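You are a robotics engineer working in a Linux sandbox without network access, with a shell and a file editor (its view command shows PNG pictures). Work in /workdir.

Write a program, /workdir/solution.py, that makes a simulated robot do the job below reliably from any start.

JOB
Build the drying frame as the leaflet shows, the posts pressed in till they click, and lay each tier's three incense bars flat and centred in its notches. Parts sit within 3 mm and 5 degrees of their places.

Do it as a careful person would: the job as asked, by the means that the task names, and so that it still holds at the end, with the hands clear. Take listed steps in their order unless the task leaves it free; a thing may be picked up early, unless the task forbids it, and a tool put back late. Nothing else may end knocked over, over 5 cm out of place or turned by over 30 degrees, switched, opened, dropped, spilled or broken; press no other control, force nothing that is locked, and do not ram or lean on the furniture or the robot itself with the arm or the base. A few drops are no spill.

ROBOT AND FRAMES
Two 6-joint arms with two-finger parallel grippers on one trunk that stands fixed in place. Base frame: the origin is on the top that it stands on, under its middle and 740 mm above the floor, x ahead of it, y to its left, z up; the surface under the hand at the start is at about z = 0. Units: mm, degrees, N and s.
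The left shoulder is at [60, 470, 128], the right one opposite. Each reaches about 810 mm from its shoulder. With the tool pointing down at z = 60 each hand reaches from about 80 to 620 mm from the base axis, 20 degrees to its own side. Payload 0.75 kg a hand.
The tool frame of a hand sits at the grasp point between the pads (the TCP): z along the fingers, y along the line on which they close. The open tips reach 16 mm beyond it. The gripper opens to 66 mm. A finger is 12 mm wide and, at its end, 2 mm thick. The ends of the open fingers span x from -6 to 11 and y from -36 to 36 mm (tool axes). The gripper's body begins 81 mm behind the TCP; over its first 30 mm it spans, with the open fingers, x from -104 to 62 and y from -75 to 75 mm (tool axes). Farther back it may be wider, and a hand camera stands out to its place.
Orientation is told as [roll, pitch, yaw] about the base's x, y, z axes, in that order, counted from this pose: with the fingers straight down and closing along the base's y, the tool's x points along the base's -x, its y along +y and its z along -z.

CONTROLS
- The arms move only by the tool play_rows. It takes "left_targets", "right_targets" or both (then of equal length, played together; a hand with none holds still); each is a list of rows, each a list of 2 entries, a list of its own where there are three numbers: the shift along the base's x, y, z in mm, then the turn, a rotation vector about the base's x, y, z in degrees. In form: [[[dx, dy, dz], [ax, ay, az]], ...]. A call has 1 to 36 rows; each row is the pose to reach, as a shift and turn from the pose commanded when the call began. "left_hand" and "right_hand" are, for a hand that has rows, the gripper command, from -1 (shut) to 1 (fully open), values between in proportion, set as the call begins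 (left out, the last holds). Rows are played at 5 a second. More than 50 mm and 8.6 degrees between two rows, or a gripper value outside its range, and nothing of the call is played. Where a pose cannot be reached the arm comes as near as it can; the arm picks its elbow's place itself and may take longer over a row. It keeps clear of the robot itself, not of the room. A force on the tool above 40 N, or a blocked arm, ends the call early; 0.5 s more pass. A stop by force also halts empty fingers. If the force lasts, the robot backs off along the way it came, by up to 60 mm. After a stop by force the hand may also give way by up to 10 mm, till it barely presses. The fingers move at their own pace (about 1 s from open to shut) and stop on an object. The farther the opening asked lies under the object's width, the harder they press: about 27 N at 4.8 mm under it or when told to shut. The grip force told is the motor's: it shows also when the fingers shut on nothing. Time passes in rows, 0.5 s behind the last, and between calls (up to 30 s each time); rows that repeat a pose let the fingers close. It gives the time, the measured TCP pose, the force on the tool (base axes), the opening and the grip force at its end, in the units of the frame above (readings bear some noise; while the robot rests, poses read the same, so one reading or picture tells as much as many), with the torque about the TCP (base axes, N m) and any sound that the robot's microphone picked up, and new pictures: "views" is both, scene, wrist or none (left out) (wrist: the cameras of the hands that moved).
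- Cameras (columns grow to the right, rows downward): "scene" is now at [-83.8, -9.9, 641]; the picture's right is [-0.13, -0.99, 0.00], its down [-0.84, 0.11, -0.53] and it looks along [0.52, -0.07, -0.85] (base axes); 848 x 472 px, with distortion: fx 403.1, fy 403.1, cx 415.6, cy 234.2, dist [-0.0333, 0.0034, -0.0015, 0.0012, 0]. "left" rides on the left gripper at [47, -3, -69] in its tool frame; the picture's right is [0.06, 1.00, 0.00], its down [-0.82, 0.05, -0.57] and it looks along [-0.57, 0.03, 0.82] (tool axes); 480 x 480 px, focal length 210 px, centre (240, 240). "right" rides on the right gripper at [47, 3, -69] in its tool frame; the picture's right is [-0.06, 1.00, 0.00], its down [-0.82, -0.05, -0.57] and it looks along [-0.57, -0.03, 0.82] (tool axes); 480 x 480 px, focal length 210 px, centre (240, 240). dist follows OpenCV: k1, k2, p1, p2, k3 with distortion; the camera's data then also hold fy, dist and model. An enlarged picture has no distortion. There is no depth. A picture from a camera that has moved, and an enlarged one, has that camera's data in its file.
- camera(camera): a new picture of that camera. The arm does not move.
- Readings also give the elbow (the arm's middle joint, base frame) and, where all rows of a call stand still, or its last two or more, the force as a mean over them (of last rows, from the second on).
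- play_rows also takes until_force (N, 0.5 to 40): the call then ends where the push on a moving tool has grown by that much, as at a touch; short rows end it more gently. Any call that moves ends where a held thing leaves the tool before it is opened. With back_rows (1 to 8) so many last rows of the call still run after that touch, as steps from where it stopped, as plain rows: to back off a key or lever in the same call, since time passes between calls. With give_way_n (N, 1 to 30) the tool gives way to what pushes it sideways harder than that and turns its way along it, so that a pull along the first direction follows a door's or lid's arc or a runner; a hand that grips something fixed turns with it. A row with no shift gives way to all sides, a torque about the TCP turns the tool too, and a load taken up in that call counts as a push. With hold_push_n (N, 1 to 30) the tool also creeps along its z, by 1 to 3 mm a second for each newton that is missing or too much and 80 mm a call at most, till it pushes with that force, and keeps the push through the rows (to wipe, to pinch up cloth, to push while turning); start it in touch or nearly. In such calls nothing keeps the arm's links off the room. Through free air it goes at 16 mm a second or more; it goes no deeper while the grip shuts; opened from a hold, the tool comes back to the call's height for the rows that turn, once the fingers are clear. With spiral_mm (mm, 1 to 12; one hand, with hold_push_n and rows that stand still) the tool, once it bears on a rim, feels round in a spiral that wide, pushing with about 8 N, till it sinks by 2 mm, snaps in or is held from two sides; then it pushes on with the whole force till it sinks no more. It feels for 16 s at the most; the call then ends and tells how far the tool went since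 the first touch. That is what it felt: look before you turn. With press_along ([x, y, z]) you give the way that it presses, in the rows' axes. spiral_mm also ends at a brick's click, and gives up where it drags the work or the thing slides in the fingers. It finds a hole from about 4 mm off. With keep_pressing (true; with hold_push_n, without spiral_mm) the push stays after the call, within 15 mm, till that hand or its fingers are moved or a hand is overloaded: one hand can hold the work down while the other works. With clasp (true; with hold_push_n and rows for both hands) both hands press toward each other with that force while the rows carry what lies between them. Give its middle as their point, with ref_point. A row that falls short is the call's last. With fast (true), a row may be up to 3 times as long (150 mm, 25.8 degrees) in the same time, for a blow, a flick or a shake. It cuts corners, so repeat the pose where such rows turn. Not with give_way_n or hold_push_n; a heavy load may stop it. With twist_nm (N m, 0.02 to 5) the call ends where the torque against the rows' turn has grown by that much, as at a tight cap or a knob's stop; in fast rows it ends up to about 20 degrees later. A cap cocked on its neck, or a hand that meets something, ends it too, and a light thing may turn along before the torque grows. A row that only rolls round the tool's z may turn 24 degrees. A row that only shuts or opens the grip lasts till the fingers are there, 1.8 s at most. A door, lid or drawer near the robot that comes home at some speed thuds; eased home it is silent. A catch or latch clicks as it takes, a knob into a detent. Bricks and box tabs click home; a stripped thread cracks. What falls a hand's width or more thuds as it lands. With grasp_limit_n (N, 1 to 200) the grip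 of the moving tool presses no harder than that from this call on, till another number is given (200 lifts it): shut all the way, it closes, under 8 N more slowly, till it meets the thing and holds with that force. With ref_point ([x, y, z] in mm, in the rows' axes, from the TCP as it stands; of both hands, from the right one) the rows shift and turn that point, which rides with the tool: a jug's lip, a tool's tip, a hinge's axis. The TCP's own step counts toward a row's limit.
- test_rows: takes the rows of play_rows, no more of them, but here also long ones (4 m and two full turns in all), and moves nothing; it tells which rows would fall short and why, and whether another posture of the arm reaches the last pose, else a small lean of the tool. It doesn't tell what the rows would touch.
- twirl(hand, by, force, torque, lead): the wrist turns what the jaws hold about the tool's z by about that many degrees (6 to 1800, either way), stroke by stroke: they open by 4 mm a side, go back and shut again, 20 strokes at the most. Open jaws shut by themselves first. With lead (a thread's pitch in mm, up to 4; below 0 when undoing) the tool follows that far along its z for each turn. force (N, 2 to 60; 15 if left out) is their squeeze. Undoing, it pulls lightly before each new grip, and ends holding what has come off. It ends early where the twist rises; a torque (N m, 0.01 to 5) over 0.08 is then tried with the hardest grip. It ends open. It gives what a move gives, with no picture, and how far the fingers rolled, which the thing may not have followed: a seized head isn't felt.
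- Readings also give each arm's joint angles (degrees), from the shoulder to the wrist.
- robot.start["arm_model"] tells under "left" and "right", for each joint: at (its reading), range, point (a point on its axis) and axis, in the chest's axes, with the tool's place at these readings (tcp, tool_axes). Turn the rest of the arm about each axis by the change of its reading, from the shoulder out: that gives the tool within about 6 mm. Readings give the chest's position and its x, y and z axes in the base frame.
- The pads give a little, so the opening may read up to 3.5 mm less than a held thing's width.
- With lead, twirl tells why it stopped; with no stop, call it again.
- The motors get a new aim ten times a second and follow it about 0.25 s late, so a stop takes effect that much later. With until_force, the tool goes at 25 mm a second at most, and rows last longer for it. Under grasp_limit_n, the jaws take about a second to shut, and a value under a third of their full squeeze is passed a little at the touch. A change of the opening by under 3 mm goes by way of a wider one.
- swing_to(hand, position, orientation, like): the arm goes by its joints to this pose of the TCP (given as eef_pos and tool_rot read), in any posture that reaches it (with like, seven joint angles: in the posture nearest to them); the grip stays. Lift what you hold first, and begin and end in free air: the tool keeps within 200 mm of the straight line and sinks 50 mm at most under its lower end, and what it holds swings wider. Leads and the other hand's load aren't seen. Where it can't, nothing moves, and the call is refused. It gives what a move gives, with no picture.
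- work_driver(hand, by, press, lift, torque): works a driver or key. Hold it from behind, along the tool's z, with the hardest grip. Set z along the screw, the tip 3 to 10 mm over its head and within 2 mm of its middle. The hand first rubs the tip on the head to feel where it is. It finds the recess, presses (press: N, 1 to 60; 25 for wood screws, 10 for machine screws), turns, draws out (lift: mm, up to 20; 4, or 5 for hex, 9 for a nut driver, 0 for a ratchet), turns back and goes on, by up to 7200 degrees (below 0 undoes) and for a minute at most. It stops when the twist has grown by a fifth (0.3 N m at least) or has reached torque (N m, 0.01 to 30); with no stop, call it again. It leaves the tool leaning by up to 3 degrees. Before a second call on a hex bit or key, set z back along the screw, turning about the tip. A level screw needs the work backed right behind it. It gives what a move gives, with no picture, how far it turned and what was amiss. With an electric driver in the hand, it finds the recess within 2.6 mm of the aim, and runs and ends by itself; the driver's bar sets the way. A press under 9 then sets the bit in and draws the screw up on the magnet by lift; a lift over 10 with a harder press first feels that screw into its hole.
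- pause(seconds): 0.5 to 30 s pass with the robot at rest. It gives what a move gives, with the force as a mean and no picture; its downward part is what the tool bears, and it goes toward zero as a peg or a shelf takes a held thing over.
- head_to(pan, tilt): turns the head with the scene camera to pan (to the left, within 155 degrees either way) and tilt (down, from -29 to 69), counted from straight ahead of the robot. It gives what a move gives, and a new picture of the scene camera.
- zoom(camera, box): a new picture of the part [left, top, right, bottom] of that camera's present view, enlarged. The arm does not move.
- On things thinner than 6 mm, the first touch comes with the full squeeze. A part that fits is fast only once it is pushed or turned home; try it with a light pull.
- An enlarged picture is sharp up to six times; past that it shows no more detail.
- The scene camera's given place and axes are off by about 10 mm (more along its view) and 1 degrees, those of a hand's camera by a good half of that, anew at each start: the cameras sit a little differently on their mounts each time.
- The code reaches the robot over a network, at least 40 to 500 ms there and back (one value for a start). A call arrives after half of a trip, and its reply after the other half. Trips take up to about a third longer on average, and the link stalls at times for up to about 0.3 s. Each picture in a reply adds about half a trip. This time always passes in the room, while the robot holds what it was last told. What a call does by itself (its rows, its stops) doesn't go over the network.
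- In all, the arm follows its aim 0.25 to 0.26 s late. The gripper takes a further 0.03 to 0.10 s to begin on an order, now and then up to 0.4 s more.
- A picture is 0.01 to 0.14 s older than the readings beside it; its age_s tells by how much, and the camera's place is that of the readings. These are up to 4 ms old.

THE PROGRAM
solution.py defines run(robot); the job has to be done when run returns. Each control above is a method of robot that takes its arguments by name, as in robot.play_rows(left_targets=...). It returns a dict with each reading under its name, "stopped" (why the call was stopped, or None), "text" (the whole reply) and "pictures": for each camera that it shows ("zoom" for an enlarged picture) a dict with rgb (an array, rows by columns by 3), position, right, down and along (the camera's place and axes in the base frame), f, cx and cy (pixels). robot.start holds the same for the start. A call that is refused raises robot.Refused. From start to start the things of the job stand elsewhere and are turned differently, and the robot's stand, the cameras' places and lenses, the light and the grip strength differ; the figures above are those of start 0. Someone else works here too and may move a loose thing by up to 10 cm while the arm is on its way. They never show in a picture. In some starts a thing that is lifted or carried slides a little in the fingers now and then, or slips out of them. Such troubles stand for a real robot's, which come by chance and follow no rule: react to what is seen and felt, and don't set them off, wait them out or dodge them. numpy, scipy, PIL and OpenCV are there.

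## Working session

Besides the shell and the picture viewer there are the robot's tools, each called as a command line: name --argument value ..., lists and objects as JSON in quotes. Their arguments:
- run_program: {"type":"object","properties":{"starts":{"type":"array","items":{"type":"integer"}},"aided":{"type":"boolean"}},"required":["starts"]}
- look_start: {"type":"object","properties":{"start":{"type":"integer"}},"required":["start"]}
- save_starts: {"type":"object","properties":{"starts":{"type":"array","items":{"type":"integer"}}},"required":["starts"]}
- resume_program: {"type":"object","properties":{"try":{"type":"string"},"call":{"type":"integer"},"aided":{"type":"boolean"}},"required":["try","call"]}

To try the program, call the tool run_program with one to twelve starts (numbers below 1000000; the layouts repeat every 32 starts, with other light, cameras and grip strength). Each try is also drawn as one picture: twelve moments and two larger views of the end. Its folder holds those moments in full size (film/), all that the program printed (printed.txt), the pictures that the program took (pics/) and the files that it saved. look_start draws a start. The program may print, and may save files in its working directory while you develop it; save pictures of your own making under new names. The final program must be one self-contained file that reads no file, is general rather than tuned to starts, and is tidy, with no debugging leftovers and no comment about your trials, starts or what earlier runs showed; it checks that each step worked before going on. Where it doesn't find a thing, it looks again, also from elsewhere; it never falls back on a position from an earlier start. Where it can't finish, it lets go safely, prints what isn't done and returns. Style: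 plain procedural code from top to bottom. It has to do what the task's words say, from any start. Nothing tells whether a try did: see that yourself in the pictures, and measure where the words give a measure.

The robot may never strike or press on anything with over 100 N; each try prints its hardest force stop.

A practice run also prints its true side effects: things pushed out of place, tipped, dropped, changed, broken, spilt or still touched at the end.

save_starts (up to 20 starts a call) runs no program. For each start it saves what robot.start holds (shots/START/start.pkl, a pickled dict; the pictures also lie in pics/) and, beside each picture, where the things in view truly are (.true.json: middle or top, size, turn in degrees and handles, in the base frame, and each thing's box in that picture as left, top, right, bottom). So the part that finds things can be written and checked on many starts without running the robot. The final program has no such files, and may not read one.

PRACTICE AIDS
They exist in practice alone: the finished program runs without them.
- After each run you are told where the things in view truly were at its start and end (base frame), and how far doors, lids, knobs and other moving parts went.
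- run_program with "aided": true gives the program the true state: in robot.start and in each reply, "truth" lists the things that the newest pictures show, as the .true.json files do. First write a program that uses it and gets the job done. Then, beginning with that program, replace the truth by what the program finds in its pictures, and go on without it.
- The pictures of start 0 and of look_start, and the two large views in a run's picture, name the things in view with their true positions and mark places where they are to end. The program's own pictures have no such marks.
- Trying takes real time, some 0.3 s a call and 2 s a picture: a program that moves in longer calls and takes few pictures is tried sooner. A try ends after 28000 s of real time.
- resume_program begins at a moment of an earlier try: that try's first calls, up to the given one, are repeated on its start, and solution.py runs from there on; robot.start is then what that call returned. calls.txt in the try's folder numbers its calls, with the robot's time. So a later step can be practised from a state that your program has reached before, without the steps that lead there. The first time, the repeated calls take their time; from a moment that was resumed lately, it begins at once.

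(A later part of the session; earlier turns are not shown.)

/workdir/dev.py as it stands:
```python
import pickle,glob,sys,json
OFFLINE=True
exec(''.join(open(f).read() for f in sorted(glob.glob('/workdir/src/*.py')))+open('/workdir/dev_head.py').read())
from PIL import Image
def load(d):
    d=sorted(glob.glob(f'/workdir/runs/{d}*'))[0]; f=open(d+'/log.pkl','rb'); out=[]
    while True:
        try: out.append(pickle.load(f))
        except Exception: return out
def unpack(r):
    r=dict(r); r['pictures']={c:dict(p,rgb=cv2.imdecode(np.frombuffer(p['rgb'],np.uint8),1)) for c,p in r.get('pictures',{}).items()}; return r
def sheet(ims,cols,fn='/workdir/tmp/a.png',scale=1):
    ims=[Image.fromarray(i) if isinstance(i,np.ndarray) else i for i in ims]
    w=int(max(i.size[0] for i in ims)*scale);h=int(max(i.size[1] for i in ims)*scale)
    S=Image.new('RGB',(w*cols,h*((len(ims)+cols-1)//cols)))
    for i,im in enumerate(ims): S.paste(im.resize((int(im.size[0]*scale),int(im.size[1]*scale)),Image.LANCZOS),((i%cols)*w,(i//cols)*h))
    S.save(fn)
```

run_program --starts '[0,1,2,3]' --aided true

```text
start 0: the program ran to its end; ended at 728 s after 271 calls; force stops 0; side effects: none; picture: runs/019_start0/film.png
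truly, at the start (base frame, mm): drying frame base middle [423.0, -32.0, 12.0], turned -84.0 degrees; notched rail middle [643.0, 349.0, 14.0], turned 27.0 degrees; notched rail middle [448.0, -185.0, 14.0], turned 9.0 degrees; fresh pine bar middle [224.0, 165.0, 6.0], turned -75.0 degrees; fresh pine bar middle [154.0, 282.0, 6.0], turned -93.0 degrees; fresh pine bar middle [289.0, 158.0, 6.0], turned -100.0 degrees; notched rail middle [401.0, 122.0, 14.0], turned -10.0 degrees; notched rail middle [391.0, -238.0, 14.0], turned 1.0 degrees; fresh rose bar middle [158.0, -51.0, 6.0], turned -79.0 degrees; fresh rose bar middle [81.0, -190.0, 6.0], turned -23.0 degrees; fresh rose bar middle [242.0, -60.0, 6.0], turned -75.0 degrees; notched rail middle [467.0, 212.0, 14.0], turned -1.0 degrees; notched rail middle [409.0, -308.0, 14.0], turned 0.0 degrees; fresh sandalwood bar middle [550.0, -397.0, 6.0], turned 5.0 degrees; fresh sandalwood bar middle [255.0, -287.0, 6.0], turned -89.0 degrees; fresh sandalwood bar middle [287.0, -245.0, 6.0], turned -90.0 degrees
truly, at the end (base frame, mm): drying frame base middle [423.0, -32.0, 12.0], turned -84.0 degrees; notched rail middle [643.0, 349.0, 14.0], turned 27.0 degrees; notched rail middle [448.0, -185.0, 14.0], turned 9.0 degrees; fresh pine bar middle [224.0, 165.0, 6.0], turned -75.0 degrees; fresh pine bar middle [154.0, 282.0, 6.0], turned -93.0 degrees; fresh pine bar middle [289.0, 158.0, 6.0], turned -100.0 degrees; notched rail middle [400.0, 180.0, 14.0], turned -10.0 degrees; notched rail middle [391.0, -238.0, 14.0], turned 1.0 degrees; fresh rose bar middle [158.0, -51.0, 6.0], turned -79.0 degrees; fresh rose bar middle [81.0, -190.0, 6.0], turned -23.0 degrees; fresh rose bar middle [242.0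, -60.0, 6.0], turned -75.0 degrees; notched rail middle [467.0, 212.0, 14.0], turned -1.0 degrees; notched rail middle [409.0, -308.0, 14.0], turned 0.0 degrees; fresh sandalwood bar middle [550.0, -397.0, 6.0], turned 5.0 degrees; fresh sandalwood bar middle [255.0, -287.0, 6.0], turned -89.0 degrees; fresh sandalwood bar middle [287.0, -245.0, 6.0], turned -90.0 degrees
Mishap: the post has slipped out
Mishap: the post has slipped out
Mishap: the post does not lie between the fingers as it should
Mishap: the post does not lie between the fingers as it should
Mishap: the post does not lie between the fingers as it should
Mishap: the post does not lie between the fingers as it should
Mishap: the post does not lie between the fingers as it should
Mishap: the post is not where it was
Mishap: the post does not lie between the fingers as it should
Mishap: the post does not lie between the fingers as it should
Mishap: the post does not lie between the fingers as it should
Not done: the posts, the rails of tier 1, the green bars, the rails of tier 2, the red bars, the rails of tier 3, the yellow bars

start 1: the program ran to its end; ended at 515 s after 189 calls; force stops 0; side effects: none; picture: runs/019_start1/film.png
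truly, at the start (base frame, mm): drying frame base middle [421.0, -43.0, 12.0], turned -80.0 degrees; notched rail middle [429.0, 104.0, 14.0], turned -4.0 degrees; notched rail middle [379.0, -194.0, 14.0], turned -2.0 degrees; fresh pine bar middle [134.0, 109.0, 6.0], turned 110.0 degrees; fresh pine bar middle [249.0, 214.0, 6.0], turned 93.0 degrees; fresh pine bar middle [299.0, 217.0, 6.0], turned -97.0 degrees; notched rail middle [423.0, 150.0, 14.0], turned -2.0 degrees; notched rail middle [433.0, -236.0, 14.0], turned -1.0 degrees; fresh rose bar middle [215.0, -20.0, 6.0], turned -92.0 degrees; fresh rose bar middle [93.0, -154.0, 6.0], turned 46.0 degrees; fresh rose bar middle [264.0, 29.0, 6.0], turned -99.0 degrees; notched rail middle [412.0, 200.0, 14.0], turned -3.0 degrees; notched rail middle [403.0, -290.0, 14.0], turned -6.0 degrees; fresh sandalwood bar middle [197.0, -288.0, 6.0], turned -81.0 degrees; fresh sandalwood bar middle [260.0, -339.0, 6.0], turned -91.0 degrees; fresh sandalwood bar middle [514.0, -400.0, 6.0], turned -145.0 degrees
truly, at the end (base frame, mm): drying frame base middle [421.0, -43.0, 12.0], turned -80.0 degrees; notched rail middle [429.0, 104.0, 14.0], turned -4.0 degrees; notched rail middle [379.0, -194.0, 14.0], turned -2.0 degrees; fresh pine bar middle [134.0, 109.0, 6.0], turned 110.0 degrees; fresh pine bar middle [249.0, 214.0, 6.0], turned 93.0 degrees; fresh pine bar middle [299.0, 217.0, 6.0], turned -97.0 degrees; notched rail middle [423.0, 150.0, 14.0], turned -2.0 degrees; notched rail middle [433.0, -236.0, 14.0], turned -1.0 degrees; fresh rose bar middle [215.0, -20.0, 6.0], turned -92.0 degrees; fresh rose bar middle [93.0, -154.0, 6.0], turned 46.0 degrees; fresh rose bar middle [264.0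, 29.0, 6.0], turned -99.0 degrees; notched rail middle [412.0, 197.0, 14.0], turned 0.0 degrees; notched rail middle [403.0, -290.0, 14.0], turned -6.0 degrees; fresh sandalwood bar middle [197.0, -288.0, 6.0], turned -81.0 degrees; fresh sandalwood bar middle [260.0, -339.0, 6.0], turned -91.0 degrees; fresh sandalwood bar middle [514.0, -400.0, 6.0], turned -145.0 degrees
Mishap: the post has slipped out
Mishap: the post has slipped out
Mishap: no way to bring a post to its place
Mishap: no way to bring a post to its place
Mishap: no way to bring a post to its place
Mishap: no way to bring a post to its place
Mishap: no way to bring a post to its place
Mishap: no way to bring a post to its place
Mishap: no way to bring a post to its place
Mishap: no way to bring a post to its place
Mishap: no way to bring a post to its place
Not done: the posts, the rails of tier 1, the green bars, the rails of tier 2, the red bars, the rails of tier 3, the yellow bars

start 2: the program ran to its end; ended at 1319 s after 462 calls; force stops 0; side effects: none; picture: runs/019_start2/film.png
truly, at the start (base frame, mm): drying frame base middle [408.0, -14.0, 12.0], turned -91.0 degrees; notched rail middle [596.0, 319.0, 14.0], turned -115.0 degrees; notched rail middle [420.0, -195.0, 14.0], turned 140.0 degrees; fresh pine bar middle [181.0, 264.0, 6.0], turned 93.0 degrees; fresh pine bar middle [241.0, 150.0, 6.0], turned -86.0 degrees; fresh pine bar middle [295.0, 146.0, 6.0], turned -91.0 degrees; notched rail middle [395.0, 149.0, 14.0], turned 6.0 degrees; notched rail middle [456.0, -379.0, 14.0], turned 166.0 degrees; fresh rose bar middle [172.0, 28.0, 6.0], turned -100.0 degrees; fresh rose bar middle [223.0, -60.0, 6.0], turned -91.0 degrees; fresh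 rose bar middle [270.0, -58.0, 6.0], turned -80.0 degrees; notched rail middle [451.0, 228.0, 14.0], turned 0.0 degrees; notched rail middle [462.0, -304.0, 14.0], turned 2.0 degrees; fresh sandalwood bar middle [21.0, -150.0, 6.0], turned 156.0 degrees; fresh sandalwood bar middle [157.0, -210.0, 6.0], turned -82.0 degrees; fresh sandalwood bar middle [318.0, -271.0, 6.0], turned -98.0 degrees
truly, at the end (base frame, mm): drying frame base middle [408.0, -15.0, 12.0], turned -91.0 degrees; notched rail middle [596.0, 319.0, 14.0], turned -115.0 degrees; notched rail middle [408.0, -75.0, 38.0], turned -1.0 degrees; fresh pine bar middle [409.0, -15.0, 45.0], turned -91.0 degrees; fresh pine bar middle [444.0, -15.0, 45.0], turned -91.0 degrees; fresh pine bar middle [375.0, -15.0, 45.0], turned -91.0 degrees; notched rail middle [410.0, 45.0, 38.0], turned 179.0 degrees; notched rail middle [456.0, -379.0, 14.0], turned 166.0 degrees; fresh rose bar middle [172.0, 28.0, 6.0], turned -100.0 degrees; fresh rose bar middle [210.0, -59.0, 6.0], turned -86.0 degrees; fresh rose bar middle [275.0, -58.0, 6.0], turned -80.0 degrees; notched rail middle [451.0, 228.0, 14.0], turned 0.0 degrees; notched rail middle [462.0, -304.0, 14.0], turned 2.0 degrees; fresh sandalwood bar middle [21.0, -150.0, 6.0], turned 156.0 degrees; fresh sandalwood bar middle [157.0, -210.0, 6.0], turned -82.0 degrees; fresh sandalwood bar middle [318.0, -271.0, 6.0], turned -98.0 degrees
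Mishap: the post has slipped out
Mishap: the post does not lie between the fingers as it should
Mishap: the green has slipped out
Mishap: the green does not lie between the fingers as it should
Mishap: the green does not lie between the fingers as it should
Mishap: the green does not lie between the fingers as it should
Mishap: the green does not lie between the fingers as it should
Mishap: the green does not lie between the fingers as it should
Mishap: the green has slipped out
Mishap: the red does not lie between the fingers as it should
Mishap: the green has slipped out
Mishap: the green does not lie between the fingers as it should
The frame is built and filled.

start 3: the program ran to its end; ended at 500 s after 176 calls; force stops 0; side effects: none; picture: runs/019_start3/film.png
truly, at the start (base frame, mm): drying frame base middle [421.0, -38.0, 12.0], turned -98.0 degrees; notched rail middle [387.0, 107.0, 14.0], turned -1.0 degrees; notched rail middle [378.0, -189.0, 14.0], turned -7.0 degrees; fresh pine bar middle [101.0, 216.0, 6.0], turned -59.0 degrees; fresh pine bar middle [401.0, 209.0, 6.0], turned 176.0 degrees; fresh pine bar middle [239.0, 178.0, 6.0], turned -57.0 degrees; notched rail middle [411.0, 148.0, 14.0], turned 0.0 degrees; notched rail middle [410.0, -242.0, 14.0], turned 0.0 degrees; fresh rose bar middle [189.0, 5.0, 6.0], turned -100.0 degrees; fresh rose bar middle [239.0, -56.0, 6.0], turned -90.0 degrees; fresh rose bar middle [299.0, -20.0, 6.0], turned -90.0 degrees; notched rail middle [519.0, 364.0, 14.0], turned 3.0 degrees; notched rail middle [457.0, -284.0, 14.0], turned -2.0 degrees; fresh sandalwood bar middle [187.0, -339.0, 6.0], turned 129.0 degrees; fresh sandalwood bar middle [128.0, -134.0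, 6.0], turned 161.0 degrees; fresh sandalwood bar middle [393.0, -377.0, 6.0], turned 158.0 degrees
truly, at the end (base frame, mm): drying frame base middle [421.0, -39.0, 12.0], turned -98.0 degrees; notched rail middle [387.0, 107.0, 14.0], turned -1.0 degrees; notched rail middle [378.0, -189.0, 14.0], turned -7.0 degrees; fresh pine bar middle [101.0, 216.0, 6.0], turned -59.0 degrees; fresh pine bar middle [401.0, 209.0, 6.0], turned 176.0 degrees; fresh pine bar middle [239.0, 178.0, 6.0], turned -57.0 degrees; notched rail middle [411.0, 148.0, 14.0], turned 0.0 degrees; notched rail middle [410.0, -242.0, 14.0], turned 0.0 degrees; fresh rose bar middle [189.0, 5.0, 6.0], turned -100.0 degrees; fresh rose bar middle [239.0, -56.0, 6.0], turned -90.0 degrees; fresh rose bar middle [299.0, -20.0, 6.0], turned -90.0 degrees; notched rail middle [519.0, 364.0, 14.0], turned 3.0 degrees; notched rail middle [457.0, -284.0, 14.0], turned -2.0 degrees; fresh sandalwood bar middle [187.0, -339.0, 6.0], turned 129.0 degrees; fresh sandalwood bar middle [128.0, -134.0, 6.0], turned 161.0 degrees; fresh sandalwood bar middle [393.0, -377.0, 6.0], turned 158.0 degrees
Mishap: the post has slipped out
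Mishap: the post has slipped out
Mishap: no way to bring a post to its place
Mishap: no way to bring a post to its place
Mishap: no way to bring a post to its place
Mishap: no way to bring a post to its place
Mishap: no way to bring a post to its place
Mishap: no way to bring a post to its place
Mishap: no way to bring a post to its place
Mishap: no way to bring a post to its place
Mishap: no way to bring a post to its place
Not done: the posts, the rails of tier 1, the green bars, the rails of tier 2, the red bars, the rails of tier 3, the yellow bars
```

```bash
cd /workdir; grep -v "\] eye\|\] settle" runs/019_start0/dbg.txt | grep -n "" | sed -n '/INJECT/,$p' | grep -v "\] place [a-z]* [-0-9]* \(True\|False\).* 0\.[0-3][0-9] [01]\.[0-9]*$" | cut -c1-200 | head -90
```

```text
66:[64 198.1] INJECT post [540.26 170.04 158.1 ] [ 0.68 -0.41 -0.61]
67:[65 198.1] SOUND thud
68:[68 202.8] MISHAP the post has slipped out
69:[72 210.1] find frame 1 [-0.01  0.02  0.    0.    0.    0.03] [0.99]
70:[73 210.1] seat [408.73 299.12  63.  ] [0.] 0.00 0.00
71:[73 210.1] seat [493.89 -83.87  67.  ] [0.] 0.00 0.00
72:[73 210.1] seat [368.57 -96.93  67.  ] [0.] 0.00 0.00
73:[73 210.1] seat [481.98  37.28  67.05] [0.14] 0.01 0.96
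74:[73 210.1] seat [356.11  22.42  67.  ] [0.] 0.00 0.50
75:[73 210.1] place post 0 False [501.81 127.4   16.58] 72.13 -0.27 [0.73] 0.67 1.00
76:[73 210.1] place post 0 False [512.87 117.2    4.21] 86.57 -0.01 [0.93] 0.93 0.88
79:[73 210.1] [('holder', [339.0, 299.0], 0), ('post', [269.0, 297.0], -114), ('post', [315.0, 298.0], 166), ('post', [361.0, 299.0], -155), ('rail', [646.0, 351.0], 27), ('rail', [393.0, -238.0], 1),
80:[73 210.1] plan post left 2.11 [269.09 297.46  62.97] [ 46.01   0.   -10.96] [-0.71  0.    0.71] 36.00 True [ 63. -60.  52.]
81:[76 233.8] look post [-6.26  0.12 -0.08 -0.8  -0.29  0.  ] [1.] [80.] 1.00 0.88
82:[78 237.1] look post [-0.15 -0.31 -0.06 -0.41  0.03  0.  ] [0.94] [65.] 0.94 0.88
83:[80 242.5] down [ 0.84  1.31 -1.59]
84:[82 245.1] shut 10.70 26.20 [ 0.39  0.76 -1.32 -0.19  0.41  0.05]
85:[86 254.6] frame [ 0.07  0.02  0.    0.    0.   -0.04] [0.99]
86:[86 254.6] load [-1.91  0.16  0.11 -0.07 -1.24  0.02] [0.81 0.96] 137 | [-2.19  0.11  0.2  -0.06 -1.35 -0.04] [0.86 0.96] 142 | [-2.2   0.11  0.2  -0.06 -1.35 -0.04] [0.86 0.96] 142 |
87:[86 254.6] aim frame [ 0.6   1.94 -0.6  -0.11 -0.21  0.34] [0.99 0.76] [193.  55.] held [-1.56  0.15 -0.07 -0.06 -1.19  0.  ] [0.82 0.96] [85. 71.]
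88:[90 261.2] frame [-0.01  0.03  0.    0.    0.   -0.  ] [0.99]
89:[90 261.2] load [-1.17 -0.02  0.64 -0.07 -0.15 -0.12] [0.85 0.97] 142 | [-1.48 -0.05  0.72 -0.06 -0.21 -0.13] [0.86 0.97] 143 | [-1.48 -0.04  0.72 -0.06 -0.21 -0.13] [0.84 0.97] 141 |
90:[90 261.2] aim frame [ 0.27  2.05 -0.89 -0.05 -0.23  0.28] [0.99 0.81] [193.  57.] held [-0.43 -0.03  0.23 -0.06 -0.05 -0.1 ] [0.85 0.97] [85. 72.]
91:[91 265.6] entered [-0.09 -0.04  2.62] [0.4, -0.8, -0.9]
92:[92 267.8] seated [-0.79  0.42  3.55] [-0.1, 0.4, 0.5] False
93:[93 267.8] SOUND snap
94:[93 269.7] press 3 [-0.79  0.22  1.23  0.05 -0.1  -0.16] [-1.4, 2.3, 5.7] True
95:[99 282.3] frame [-0.01 -0.01  0.    0.    0.    0.  ] [0.98]
96:[99 282.3] placed post [ 0.22 -0.1   0.11 -0.   -0.03 -0.01] [0.92] [77.] 0.92 0.92
97:[99 282.3] plan post left 0.88 [361.42 298.75  62.95] [48.64  0.   -9.03] [-0.87  0.    0.5 ] 36.00 True [-63. -60.  52.]
98:[102 300.0] look post [-7.58  0.39 -0.01 -0.03 -0.62  0.  ] [0.81] [26.] 0.81 0.88
99:[104 303.2] look post [-0.37 -0.32 -0.02  0.02 -0.03  0.  ] [1.] [23.] 1.00 0.88
100:[108 311.8] down [0.3  0.59 0.03]
101:[110 314.4] shut 10.50 27.20 [ 1.21  0.41  0.72 -0.14 -0.28  0.15]
102:[114 322.9] frame [0.06 0.06 0.   0.   0.   0.01] [0.85]
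103:[114 322.9] load [-0.48 -0.14 -0.77  0.    0.19  0.07] [0.88 0.94] 66 | [-1.87 -0.18 -0.66 -0.01  0.71  0.35] [0.86 0.88] 65 | [-1.85 -0.18 -0.66 -0.01  0.68  0.33] [0.86 0.88] 65 |
104:[114 322.9] aim frame [ 0.44  0.46  1.78 -0.27  0.   -0.04] [0.85 0.91] [135. 193.] held [-0.5  -0.12 -0.76  0.    0.23  0.05] [0.88 0.94] [58. 16.]
105:[120 332.9] frame [-0.01  0.    0.    0.    0.    0.  ] [0.81]
106:[120 332.9] load [-0.44  0.1  -0.04  0.02 -0.05  0.05] [0.92 1.  ] 69 | [-1.56  0.06  0.08  0.01  0.37  0.27] [0.92 1.  ] 69 | [-1.55  0.06  0.08  0.01  0.36  0.28] [0.92 1.  ] 69 |
107:[120 332.9] aim frame [ 0.44  0.33  1.68 -0.22 -0.08 -0.04] [0.81 0.91] [134. 169.] held [-0.43  0.09 -0.03  0.02 -0.    0.09] [0.92 1.  ] [59. 15.]
108:[121 337.5] entered [ 0.1  -0.13  0.98] [0.3, 2.5, -1.3]
109:[122 339.6] seated [ 0.49 -0.28  0.98] [-1.3, 1.2, 0.1] False
110:[123 339.6] SOUND snap
111:[123 341.6] press 3 [-0.38 -0.42 -1.14 -0.09 -0.16 -0.09] [-1.3, 0.6, 6.0] True
112:[130 358.2] frame [ 0.01 -0.14  0.    0.    0.    0.04] [0.95]
113:[130 358.2] placed post [ 0.17 -0.09  0.1   0.   -0.01 -0.02] [0.92] [77.] 0.92 0.92
114:[130 358.2] placed post [-0.06  0.13  0.05  0.    0.06 -0.05] [0.87] [77.] 0.87 0.92
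115:[130 358.2] plan post left 1.37 [315.31 298.09  62.97] [49.75  0.   -7.83] [-0.92  0.    0.38] 36.00 True [63. 60. 52.]
116:[133 374.2] look post [-7.12 -0.06  0.02  0.19 -0.32 -0.  ] [0.99] [82.] 0.99 0.88
117:[135 377.5] look post [-0.3   0.38 -0.01 -0.03 -0.03  0.  ] [1.] [28.] 1.00 0.88
118:[137 382.7] down [ 0.01 -0.47 -0.3 ]
119:[139 385.3] shut 10.70 27.20 [-0.95 -0.91 -0.6  -0.05  0.21  0.14]
120:[142 397.8] INJECT post [454.35  98.54 128.4 ] [ 0.86 -0.31 -0.41]
121:[146 402.5] MISHAP the post has slipped out
122:[150 409.6] find frame 1 [-0.07 -0.08  0.    0.    0.   -0.08] [0.95]
123:[151 409.6] seat [279.14 308.49  63.  ] [0.] 0.00 0.00
124:[151 409.6] seat [325.64 308.77  63.  ] [0.] 0.00 0.00
125:[151 409.6] seat [372.14 309.06  63.  ] [0.] 0.00 0.00
126:[151 409.6] seat [418.63 309.34  63.  ] [0.] 0.00 0.00
127:[151 409.6] seat [481.6   34.88  67.  ] [0.02] 0.00 0.79
128:[151 409.6] seat [356.22  22.4   67.  ] [0.] 0.00 0.92
129:[151 409.6] place post 0 False [451.71  81.9   21.22] 9.79 -0.25 [0.85] 0.85 1.00
130:[151 409.6] place post 0 False [451.08  81.63   8.08] 9.95 -0.00 [0.63] 0.44 1.00
131:[151 409.6] place post 0 False [500.99  90.31   8.25] 10.08 0.20 [0.58] 0.40 1.00
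133:[151 409.6] [('holder', [349.0, 309.0], 0), ('rail', [646.0, 351.0], 27), ('rail', [393.0, -238.0], 1), ('rail', [470.0, 214.0], -1), ('rail', [451.0, -184.0], 9), ('rail', [412.0, -308.0], 180), 
134:[152 409.6] frame [0.06 0.07 0.   0.   0.   0.08] [0.94]
135:[152 409.6] placed post [ 0.21 -0.1   0.1  -0.   -0.01 -0.02] [0.9] [77.] 0.90 0.92
136:[152 409.6] placed post [-0.04  0.14  0.07  0.    0.07 -0.08] [0.86] [77.] 0.86 0.92
137:[152 409.6] plan post left 5.96 [451.71  81.9   21.22] [ 39.53   0.   -14.58] [-0.61  0.    0.79] 36.00 True [63. 60. 52.]
138:[155 426.8] look post [ 4.14  3.06  0.66 -0.26  0.52 -0.85] [0.67] [95.] 0.67 1.00
139:[157 432.0] down [ 0.5  -0.15  0.84]
140:[159 434.6] shut 0.00 21.10 [ 0.72 -0.48  1.08 -0.02 -0.01  0.13]
141:[160 435.9] MISHAP the post does not lie between the fingers as it should
142:[163 443.1] find frame 1 [-0.06 -0.08  0.    0.    0.   -0.09] [0.95]
143:[163 443.1] gone rail [403.21 124.    14.  ] 0.00 1.00
144:[164 443.1] seat [279.14 308.48  63.  ] [0.] 0.00 0.88
145:[164 443.1] seat [325.63 308.78  63.  ] [0.] 0.00 0.88
146:[164 443.1] seat [372.11 309.09  63.  ] [0.] 0.00 0.88
147:[164 443.1] seat [418.67 309.27  63.  ] [0.] 0.00 0.88
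148:[164 443.1] seat [481.58  35.35  67.  ] [0.] 0.00 0.71
149:[164 443.1] seat [356.22  22.42  67.  ] [0.] 0.00 0.92
150:[164 443.1] place rail 0 True [402.53 181.54  13.41] 169.69 -0.00 [0.99] 0.99 1.00
154:[164 443.1] place rail 90 True [408.33 181.86  15.23] 169.87 0.00 [0.45] 0.45 1.00
162:[164 443.1] place rail 180 True [401.48 181.15  14.77] 169.71 -0.01 [0.74] 0.74 1.00
166:[164 443.1] place post 0 False [448.12  81.32  24.13] 9.89 -0.27 [0.85] 0.85 1.00
168:[164 443.1] place post 0 False [502.99  90.75  10.27] 10.03 0.19 [0.58] 0.40 1.00
169:[164 443.1] place post 0 False [458.98  83.21  24.64] 10.00 -0.02 [0.82] 0.82 1.00
170:[164 443.1] [('holder', [349.0, 309.0], 0), ('rail', [646.0, 351.0], 27), ('rail', [393.0, -238.0], 1), ('rail', [470.0, 214.0], -1), ('rail', [451.0, -184.0], 9), ('rail', [412.0, -308.0], 180), 
171:[165 443.1] frame [0.08 0.07 0.   0.   0.   0.1 ] [0.95]
172:[165 443.1] placed post [ 0.19 -0.1   0.1  -0.   -0.02 -0.02] [0.91] [77.] 0.91 0.92
```

View /workdir/runs/019_start0/film.png

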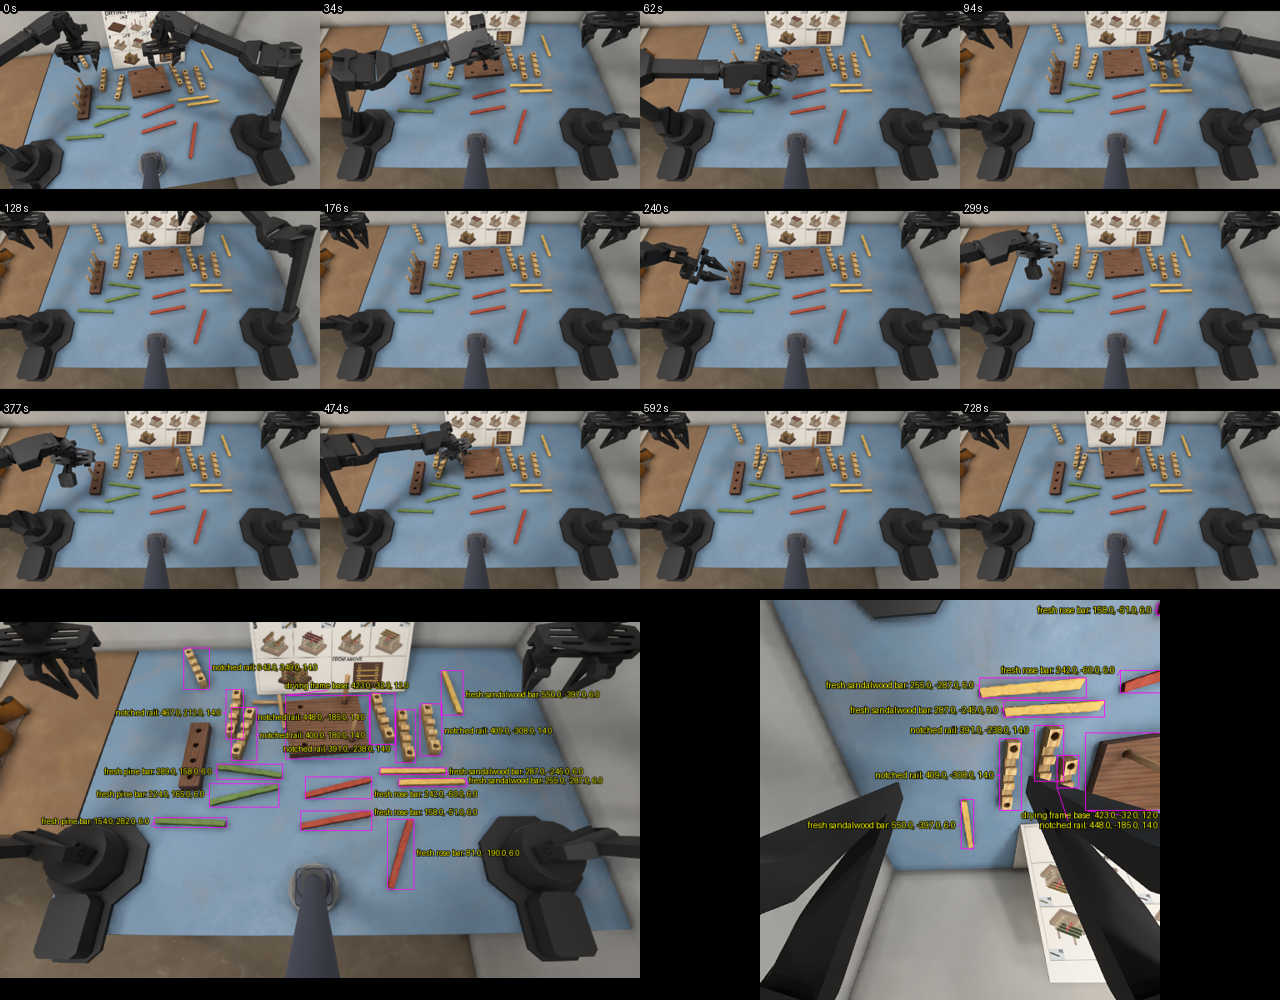

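```bash
cd /workdir && cat > t44.py <<'EOF'
exec(open('dev.py').read())
L=load(sys.argv[1]); ims=[]
for c in sys.argv[3:]:
    n,k,r=L[int(c)]; r=unpack(r)
    for name,p in r['pictures'].items(): ims.append(p['rgb'])
sheet(ims,int(sys.argv[2]))
EOF
python3 t44.py 019_start0 2 151 155 164 168; python3 - <<'EOF'
exec(open('/workdir/dev.py').read())
L=load('019_start0')
print(L[151][2].keys()); print(L[151][2].get('truth'))
EOF
grep -n "look post\|shut\|plan\|MISHAP\|down" runs/019_start0/dbg.txt | tail -42 | cut -c1-180
```

```text
dict_keys(['stopped', 'text', '4.95 times; it has an f, cx and cy of its own', 'truth', 'pictures'])
[{'name': 'drying frame base', 'centre': [423.0, -32.0, 12.0], 'size': [200.0, 172.0, 24.0], 'yaw': -84.0, 'tilt': 0, 'foot_top_z': [0.0, 24.0]}, {'name': 'notched rail', 'centre': [643.0, 349.0, 14.0], 'size': [148.0, 22.0, 28.0], 'yaw': 27.0, 'tilt': 0, 'foot_top_z': [0.0, 28.0]}, {'name': 'notched rail', 'centre': [448.0, -185.0, 14.0], 'size': [148.0, 22.0, 28.0], 'yaw': 9.0, 'tilt': 0, 'foot_top_z': [0.0, 28.0]}, {'name': 'fresh pine bar', 'centre': [224.0, 165.0, 6.0], 'size': [165.0, 15.0, 11.0], 'yaw': -75.0, 'tilt': 0, 'foot_top_z': [0.0, 11.0]}, {'name': 'fresh pine bar', 'centre': [154.0, 282.0, 6.0], 'size': [165.0, 15.0, 11.0], 'yaw': -93.0, 'tilt': 0, 'foot_top_z': [0.0, 11.0]}, {'name': 'fresh pine bar', 'centre': [289.0, 158.0, 6.0], 'size': [165.0, 15.0, 11.0], 'yaw': -100.0, 'tilt': 0, 'foot_top_z': [0.0, 11.0]}, {'name': 'notched rail', 'centre': [401.0, 123.0, 14.0], 'size': [148.0, 22.0, 28.0], 'yaw': -9.0, 'tilt': 0, 'foot_top_z': [0.0, 28.0]}, {'name': 'notched rail', 'centre': [391.0, -238.0, 14.0], 'size': [148.0, 22.0, 28.0], 'yaw': 1.0, 'tilt': 0, 'foot_top_z': [0.0, 28.0]}, {'name': 'fresh rose bar', 'centre': [158.0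, -51.0, 6.0], 'size': [165.0, 15.0, 11.0], 'yaw': -79.0, 'tilt': 0, 'foot_top_z': [0.0, 11.0]}, {'name': 'fresh rose bar', 'centre': [81.0, -190.0, 6.0], 'size': [165.0, 15.0, 11.0], 'yaw': -23.0, 'tilt': 0, 'foot_top_z': [0.0, 11.0]}, {'name': 'fresh rose bar', 'centre': [242.0, -60.0, 6.0], 'size': [165.0, 15.0, 11.0], 'yaw': -75.0, 'tilt': 0, 'foot_top_z': [0.0, 11.0]}, {'name': 'notched rail', 'centre': [467.0, 212.0, 14.0], 'size': [148.0, 22.0, 28.0], 'yaw': -1.0, 'tilt': 0, 'foot_top_z': [0.0, 28.0]}, {'name': 'notched rail', 'centre': [409.0, -308.0, 14.0], 'size': [148.0, 22.0, 28.0], 'yaw': 0.0, 'tilt': 0, 'foot_top_z': [0.0, 28.0]}, {'name': 'fresh sandalwood bar', 'centre': [550.0, -397.0, 6.0], 'size': [165.0, 15.0, 11.0], 'yaw': 5.0, 'tilt': 0, 'foot_top_z': [0.0, 11.0]}, {'name': 'fresh sandalwood bar', 'centre': [255.0, -287.0, 6.0], 'size': [165.0, 15.0, 11.0], 'yaw': -89.0, 'tilt': 0, 'foot_top_z': [0.0, 11.0]}, {'name': 'fresh sandalwood bar', 'centre': [287.0, -245.0, 6.0], 'size': [165.0, 15.0, 11.0], 'yaw': -90.0, 'tilt': 0, 'foot_top_z': [0.0, 11.0]}]
219:[160 435.9] MISHAP the post does not lie between the fingers as it should
252:[165 443.1] plan post left 5.46 [448.12  81.32  24.13] [ 24.53   0.   -14.58] [-0.61  0.    0.79] 36.00 True [63. 60. 52.]
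253:[168 469.2] look post [-0.19  2.53 -0.04 -0.11 -0.42 -0.87] [0.53] [98.] 0.49 1.00
258:[172 478.1] down [-0.03  0.2   1.09]
259:[174 480.6] shut 0.00 21.30 [-0.24  0.03  1.2  -0.04  0.12  0.05]
260:[175 481.9] MISHAP the post does not lie between the fingers as it should
276:[179 486.8] plan post left 6.13 [451.7   81.92  21.05] [ 24.53   0.   -14.58] [-0.61  0.    0.79] 36.00 True [63. 60. 52.]
277:[182 503.8] look post [ 6.2   3.87  0.91 -0.3   0.79 -0.91] [0.67] [96.] 0.67 1.00
278:[184 507.1] look post [ 2.43  0.73 -0.24 -0.17  0.07 -0.81] [0.69] [94.] 0.69 1.00
281:[186 512.3] down [ 0.48 -0.48  1.46]
282:[188 514.8] shut 0.10 20.90 [ 0.38 -1.26  1.45 -0.27 -0.08  0.08]
283:[189 516.1] MISHAP the post does not lie between the fingers as it should
299:[193 521.0] plan post left 5.42 [451.72  81.93  21.02] [ 39.53   0.   -14.58] [-0.61  0.    0.79] 36.00 True [63. 60. 52.]
300:[196 537.7] look post [ 3.8   3.1   0.69 -0.19  0.15 -0.79] [0.69] [95.] 0.69 1.00
304:[199 544.6] down [-0.23 -1.26  0.28]
305:[201 547.1] shut 0.00 21.20 [-0.37  0.5  -0.13  0.24  0.18  0.05]
306:[202 548.4] MISHAP the post does not lie between the fingers as it should
322:[206 553.5] plan post left 4.76 [451.59  81.9   21.1 ] [ 39.53   0.   -14.58] [-0.61  0.    0.79] 36.00 True [63. 60. 52.]
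323:[209 570.6] look post [ 4.11  3.18  0.85 -0.22  0.15 -1.01] [0.7] [96.] 0.70 1.00
327:[212 577.4] down [ 0.55 -1.32  1.75]
328:[214 580.0] shut 0.10 20.80 [ 0.96 -2.25  1.75 -0.48 -0.15 -0.25]
329:[215 581.6] MISHAP the post does not lie between the fingers as it should
345:[219 586.6] plan post left 8.72 [460.17  83.43  22.44] [ 22.97   0.   -14.66] [-0.5   0.    0.87] 36.00 True [63. 60. 52.]
346:[223 607.7] look post [10.82  4.42 -2.42 -0.1   0.45 -1.35] [0.62] [79.] 0.47 1.00
347:[225 611.1] look post [-0.33 -0.41 -0.43  0.07 -0.31 -0.07] [0.57] [86.] 0.40 1.00
348:[225 611.1] MISHAP the post is not where it was
364:[230 620.4] plan post left 5.50 [451.66  81.91  21.42] [ 37.97   0.   -14.66] [-0.5   0.    0.87] 36.00 True [63. 60. 52.]
365:[233 637.6] look post [ 6.27  2.85  0.14 -0.23  1.27  0.74] [0.73] [96.] 0.73 1.00
366:[235 640.9] look post [ 2.29  0.66 -0.47 -0.11  0.26 -0.05] [0.71] [94.] 0.71 1.00
369:[237 646.3] down [-0.1   0.13 -0.14]
370:[239 648.9] shut 0.10 21.60 [ 0.49 -0.72 -0.07 -0.14 -0.04 -0.14]
371:[240 650.3] MISHAP the post does not lie between the fingers as it should
387:[245 657.6] plan post left 6.43 [451.48  81.86  21.34] [ 37.97   0.   -14.66] [-0.5   0.    0.87] 36.00 True [63. 60. 52.]
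388:[248 674.1] look post [-0.23  1.62 -0.35  0.18 -0.66  0.8 ] [0.66] [95.] 0.61 1.00
393:[252 682.6] down [ 0.35  0.28 -0.64]
394:[254 685.3] shut 0.00 21.10 [-0.05 -0.12 -0.6  -0.19  0.16  0.21]
395:[255 686.6] MISHAP the post does not lie between the fingers as it should
411:[260 693.8] plan post left 5.87 [452.17  82.03  20.7 ] [ 39.53   0.   -14.58] [-0.61  0.    0.79] 36.00 True [63. 60. 52.]
412:[263 710.2] look post [ 3.76  3.2   0.74 -0.25  0.43 -0.99] [0.69] [95.] 0.69 1.00
417:[267 718.7] down [-1.09  1.48 -1.31]
418:[269 721.2] shut 0.00 21.80 [-0.61  0.6  -0.69  0.21  0.46  0.18]
419:[270 722.7] MISHAP the post does not lie between the fingers as it should
```

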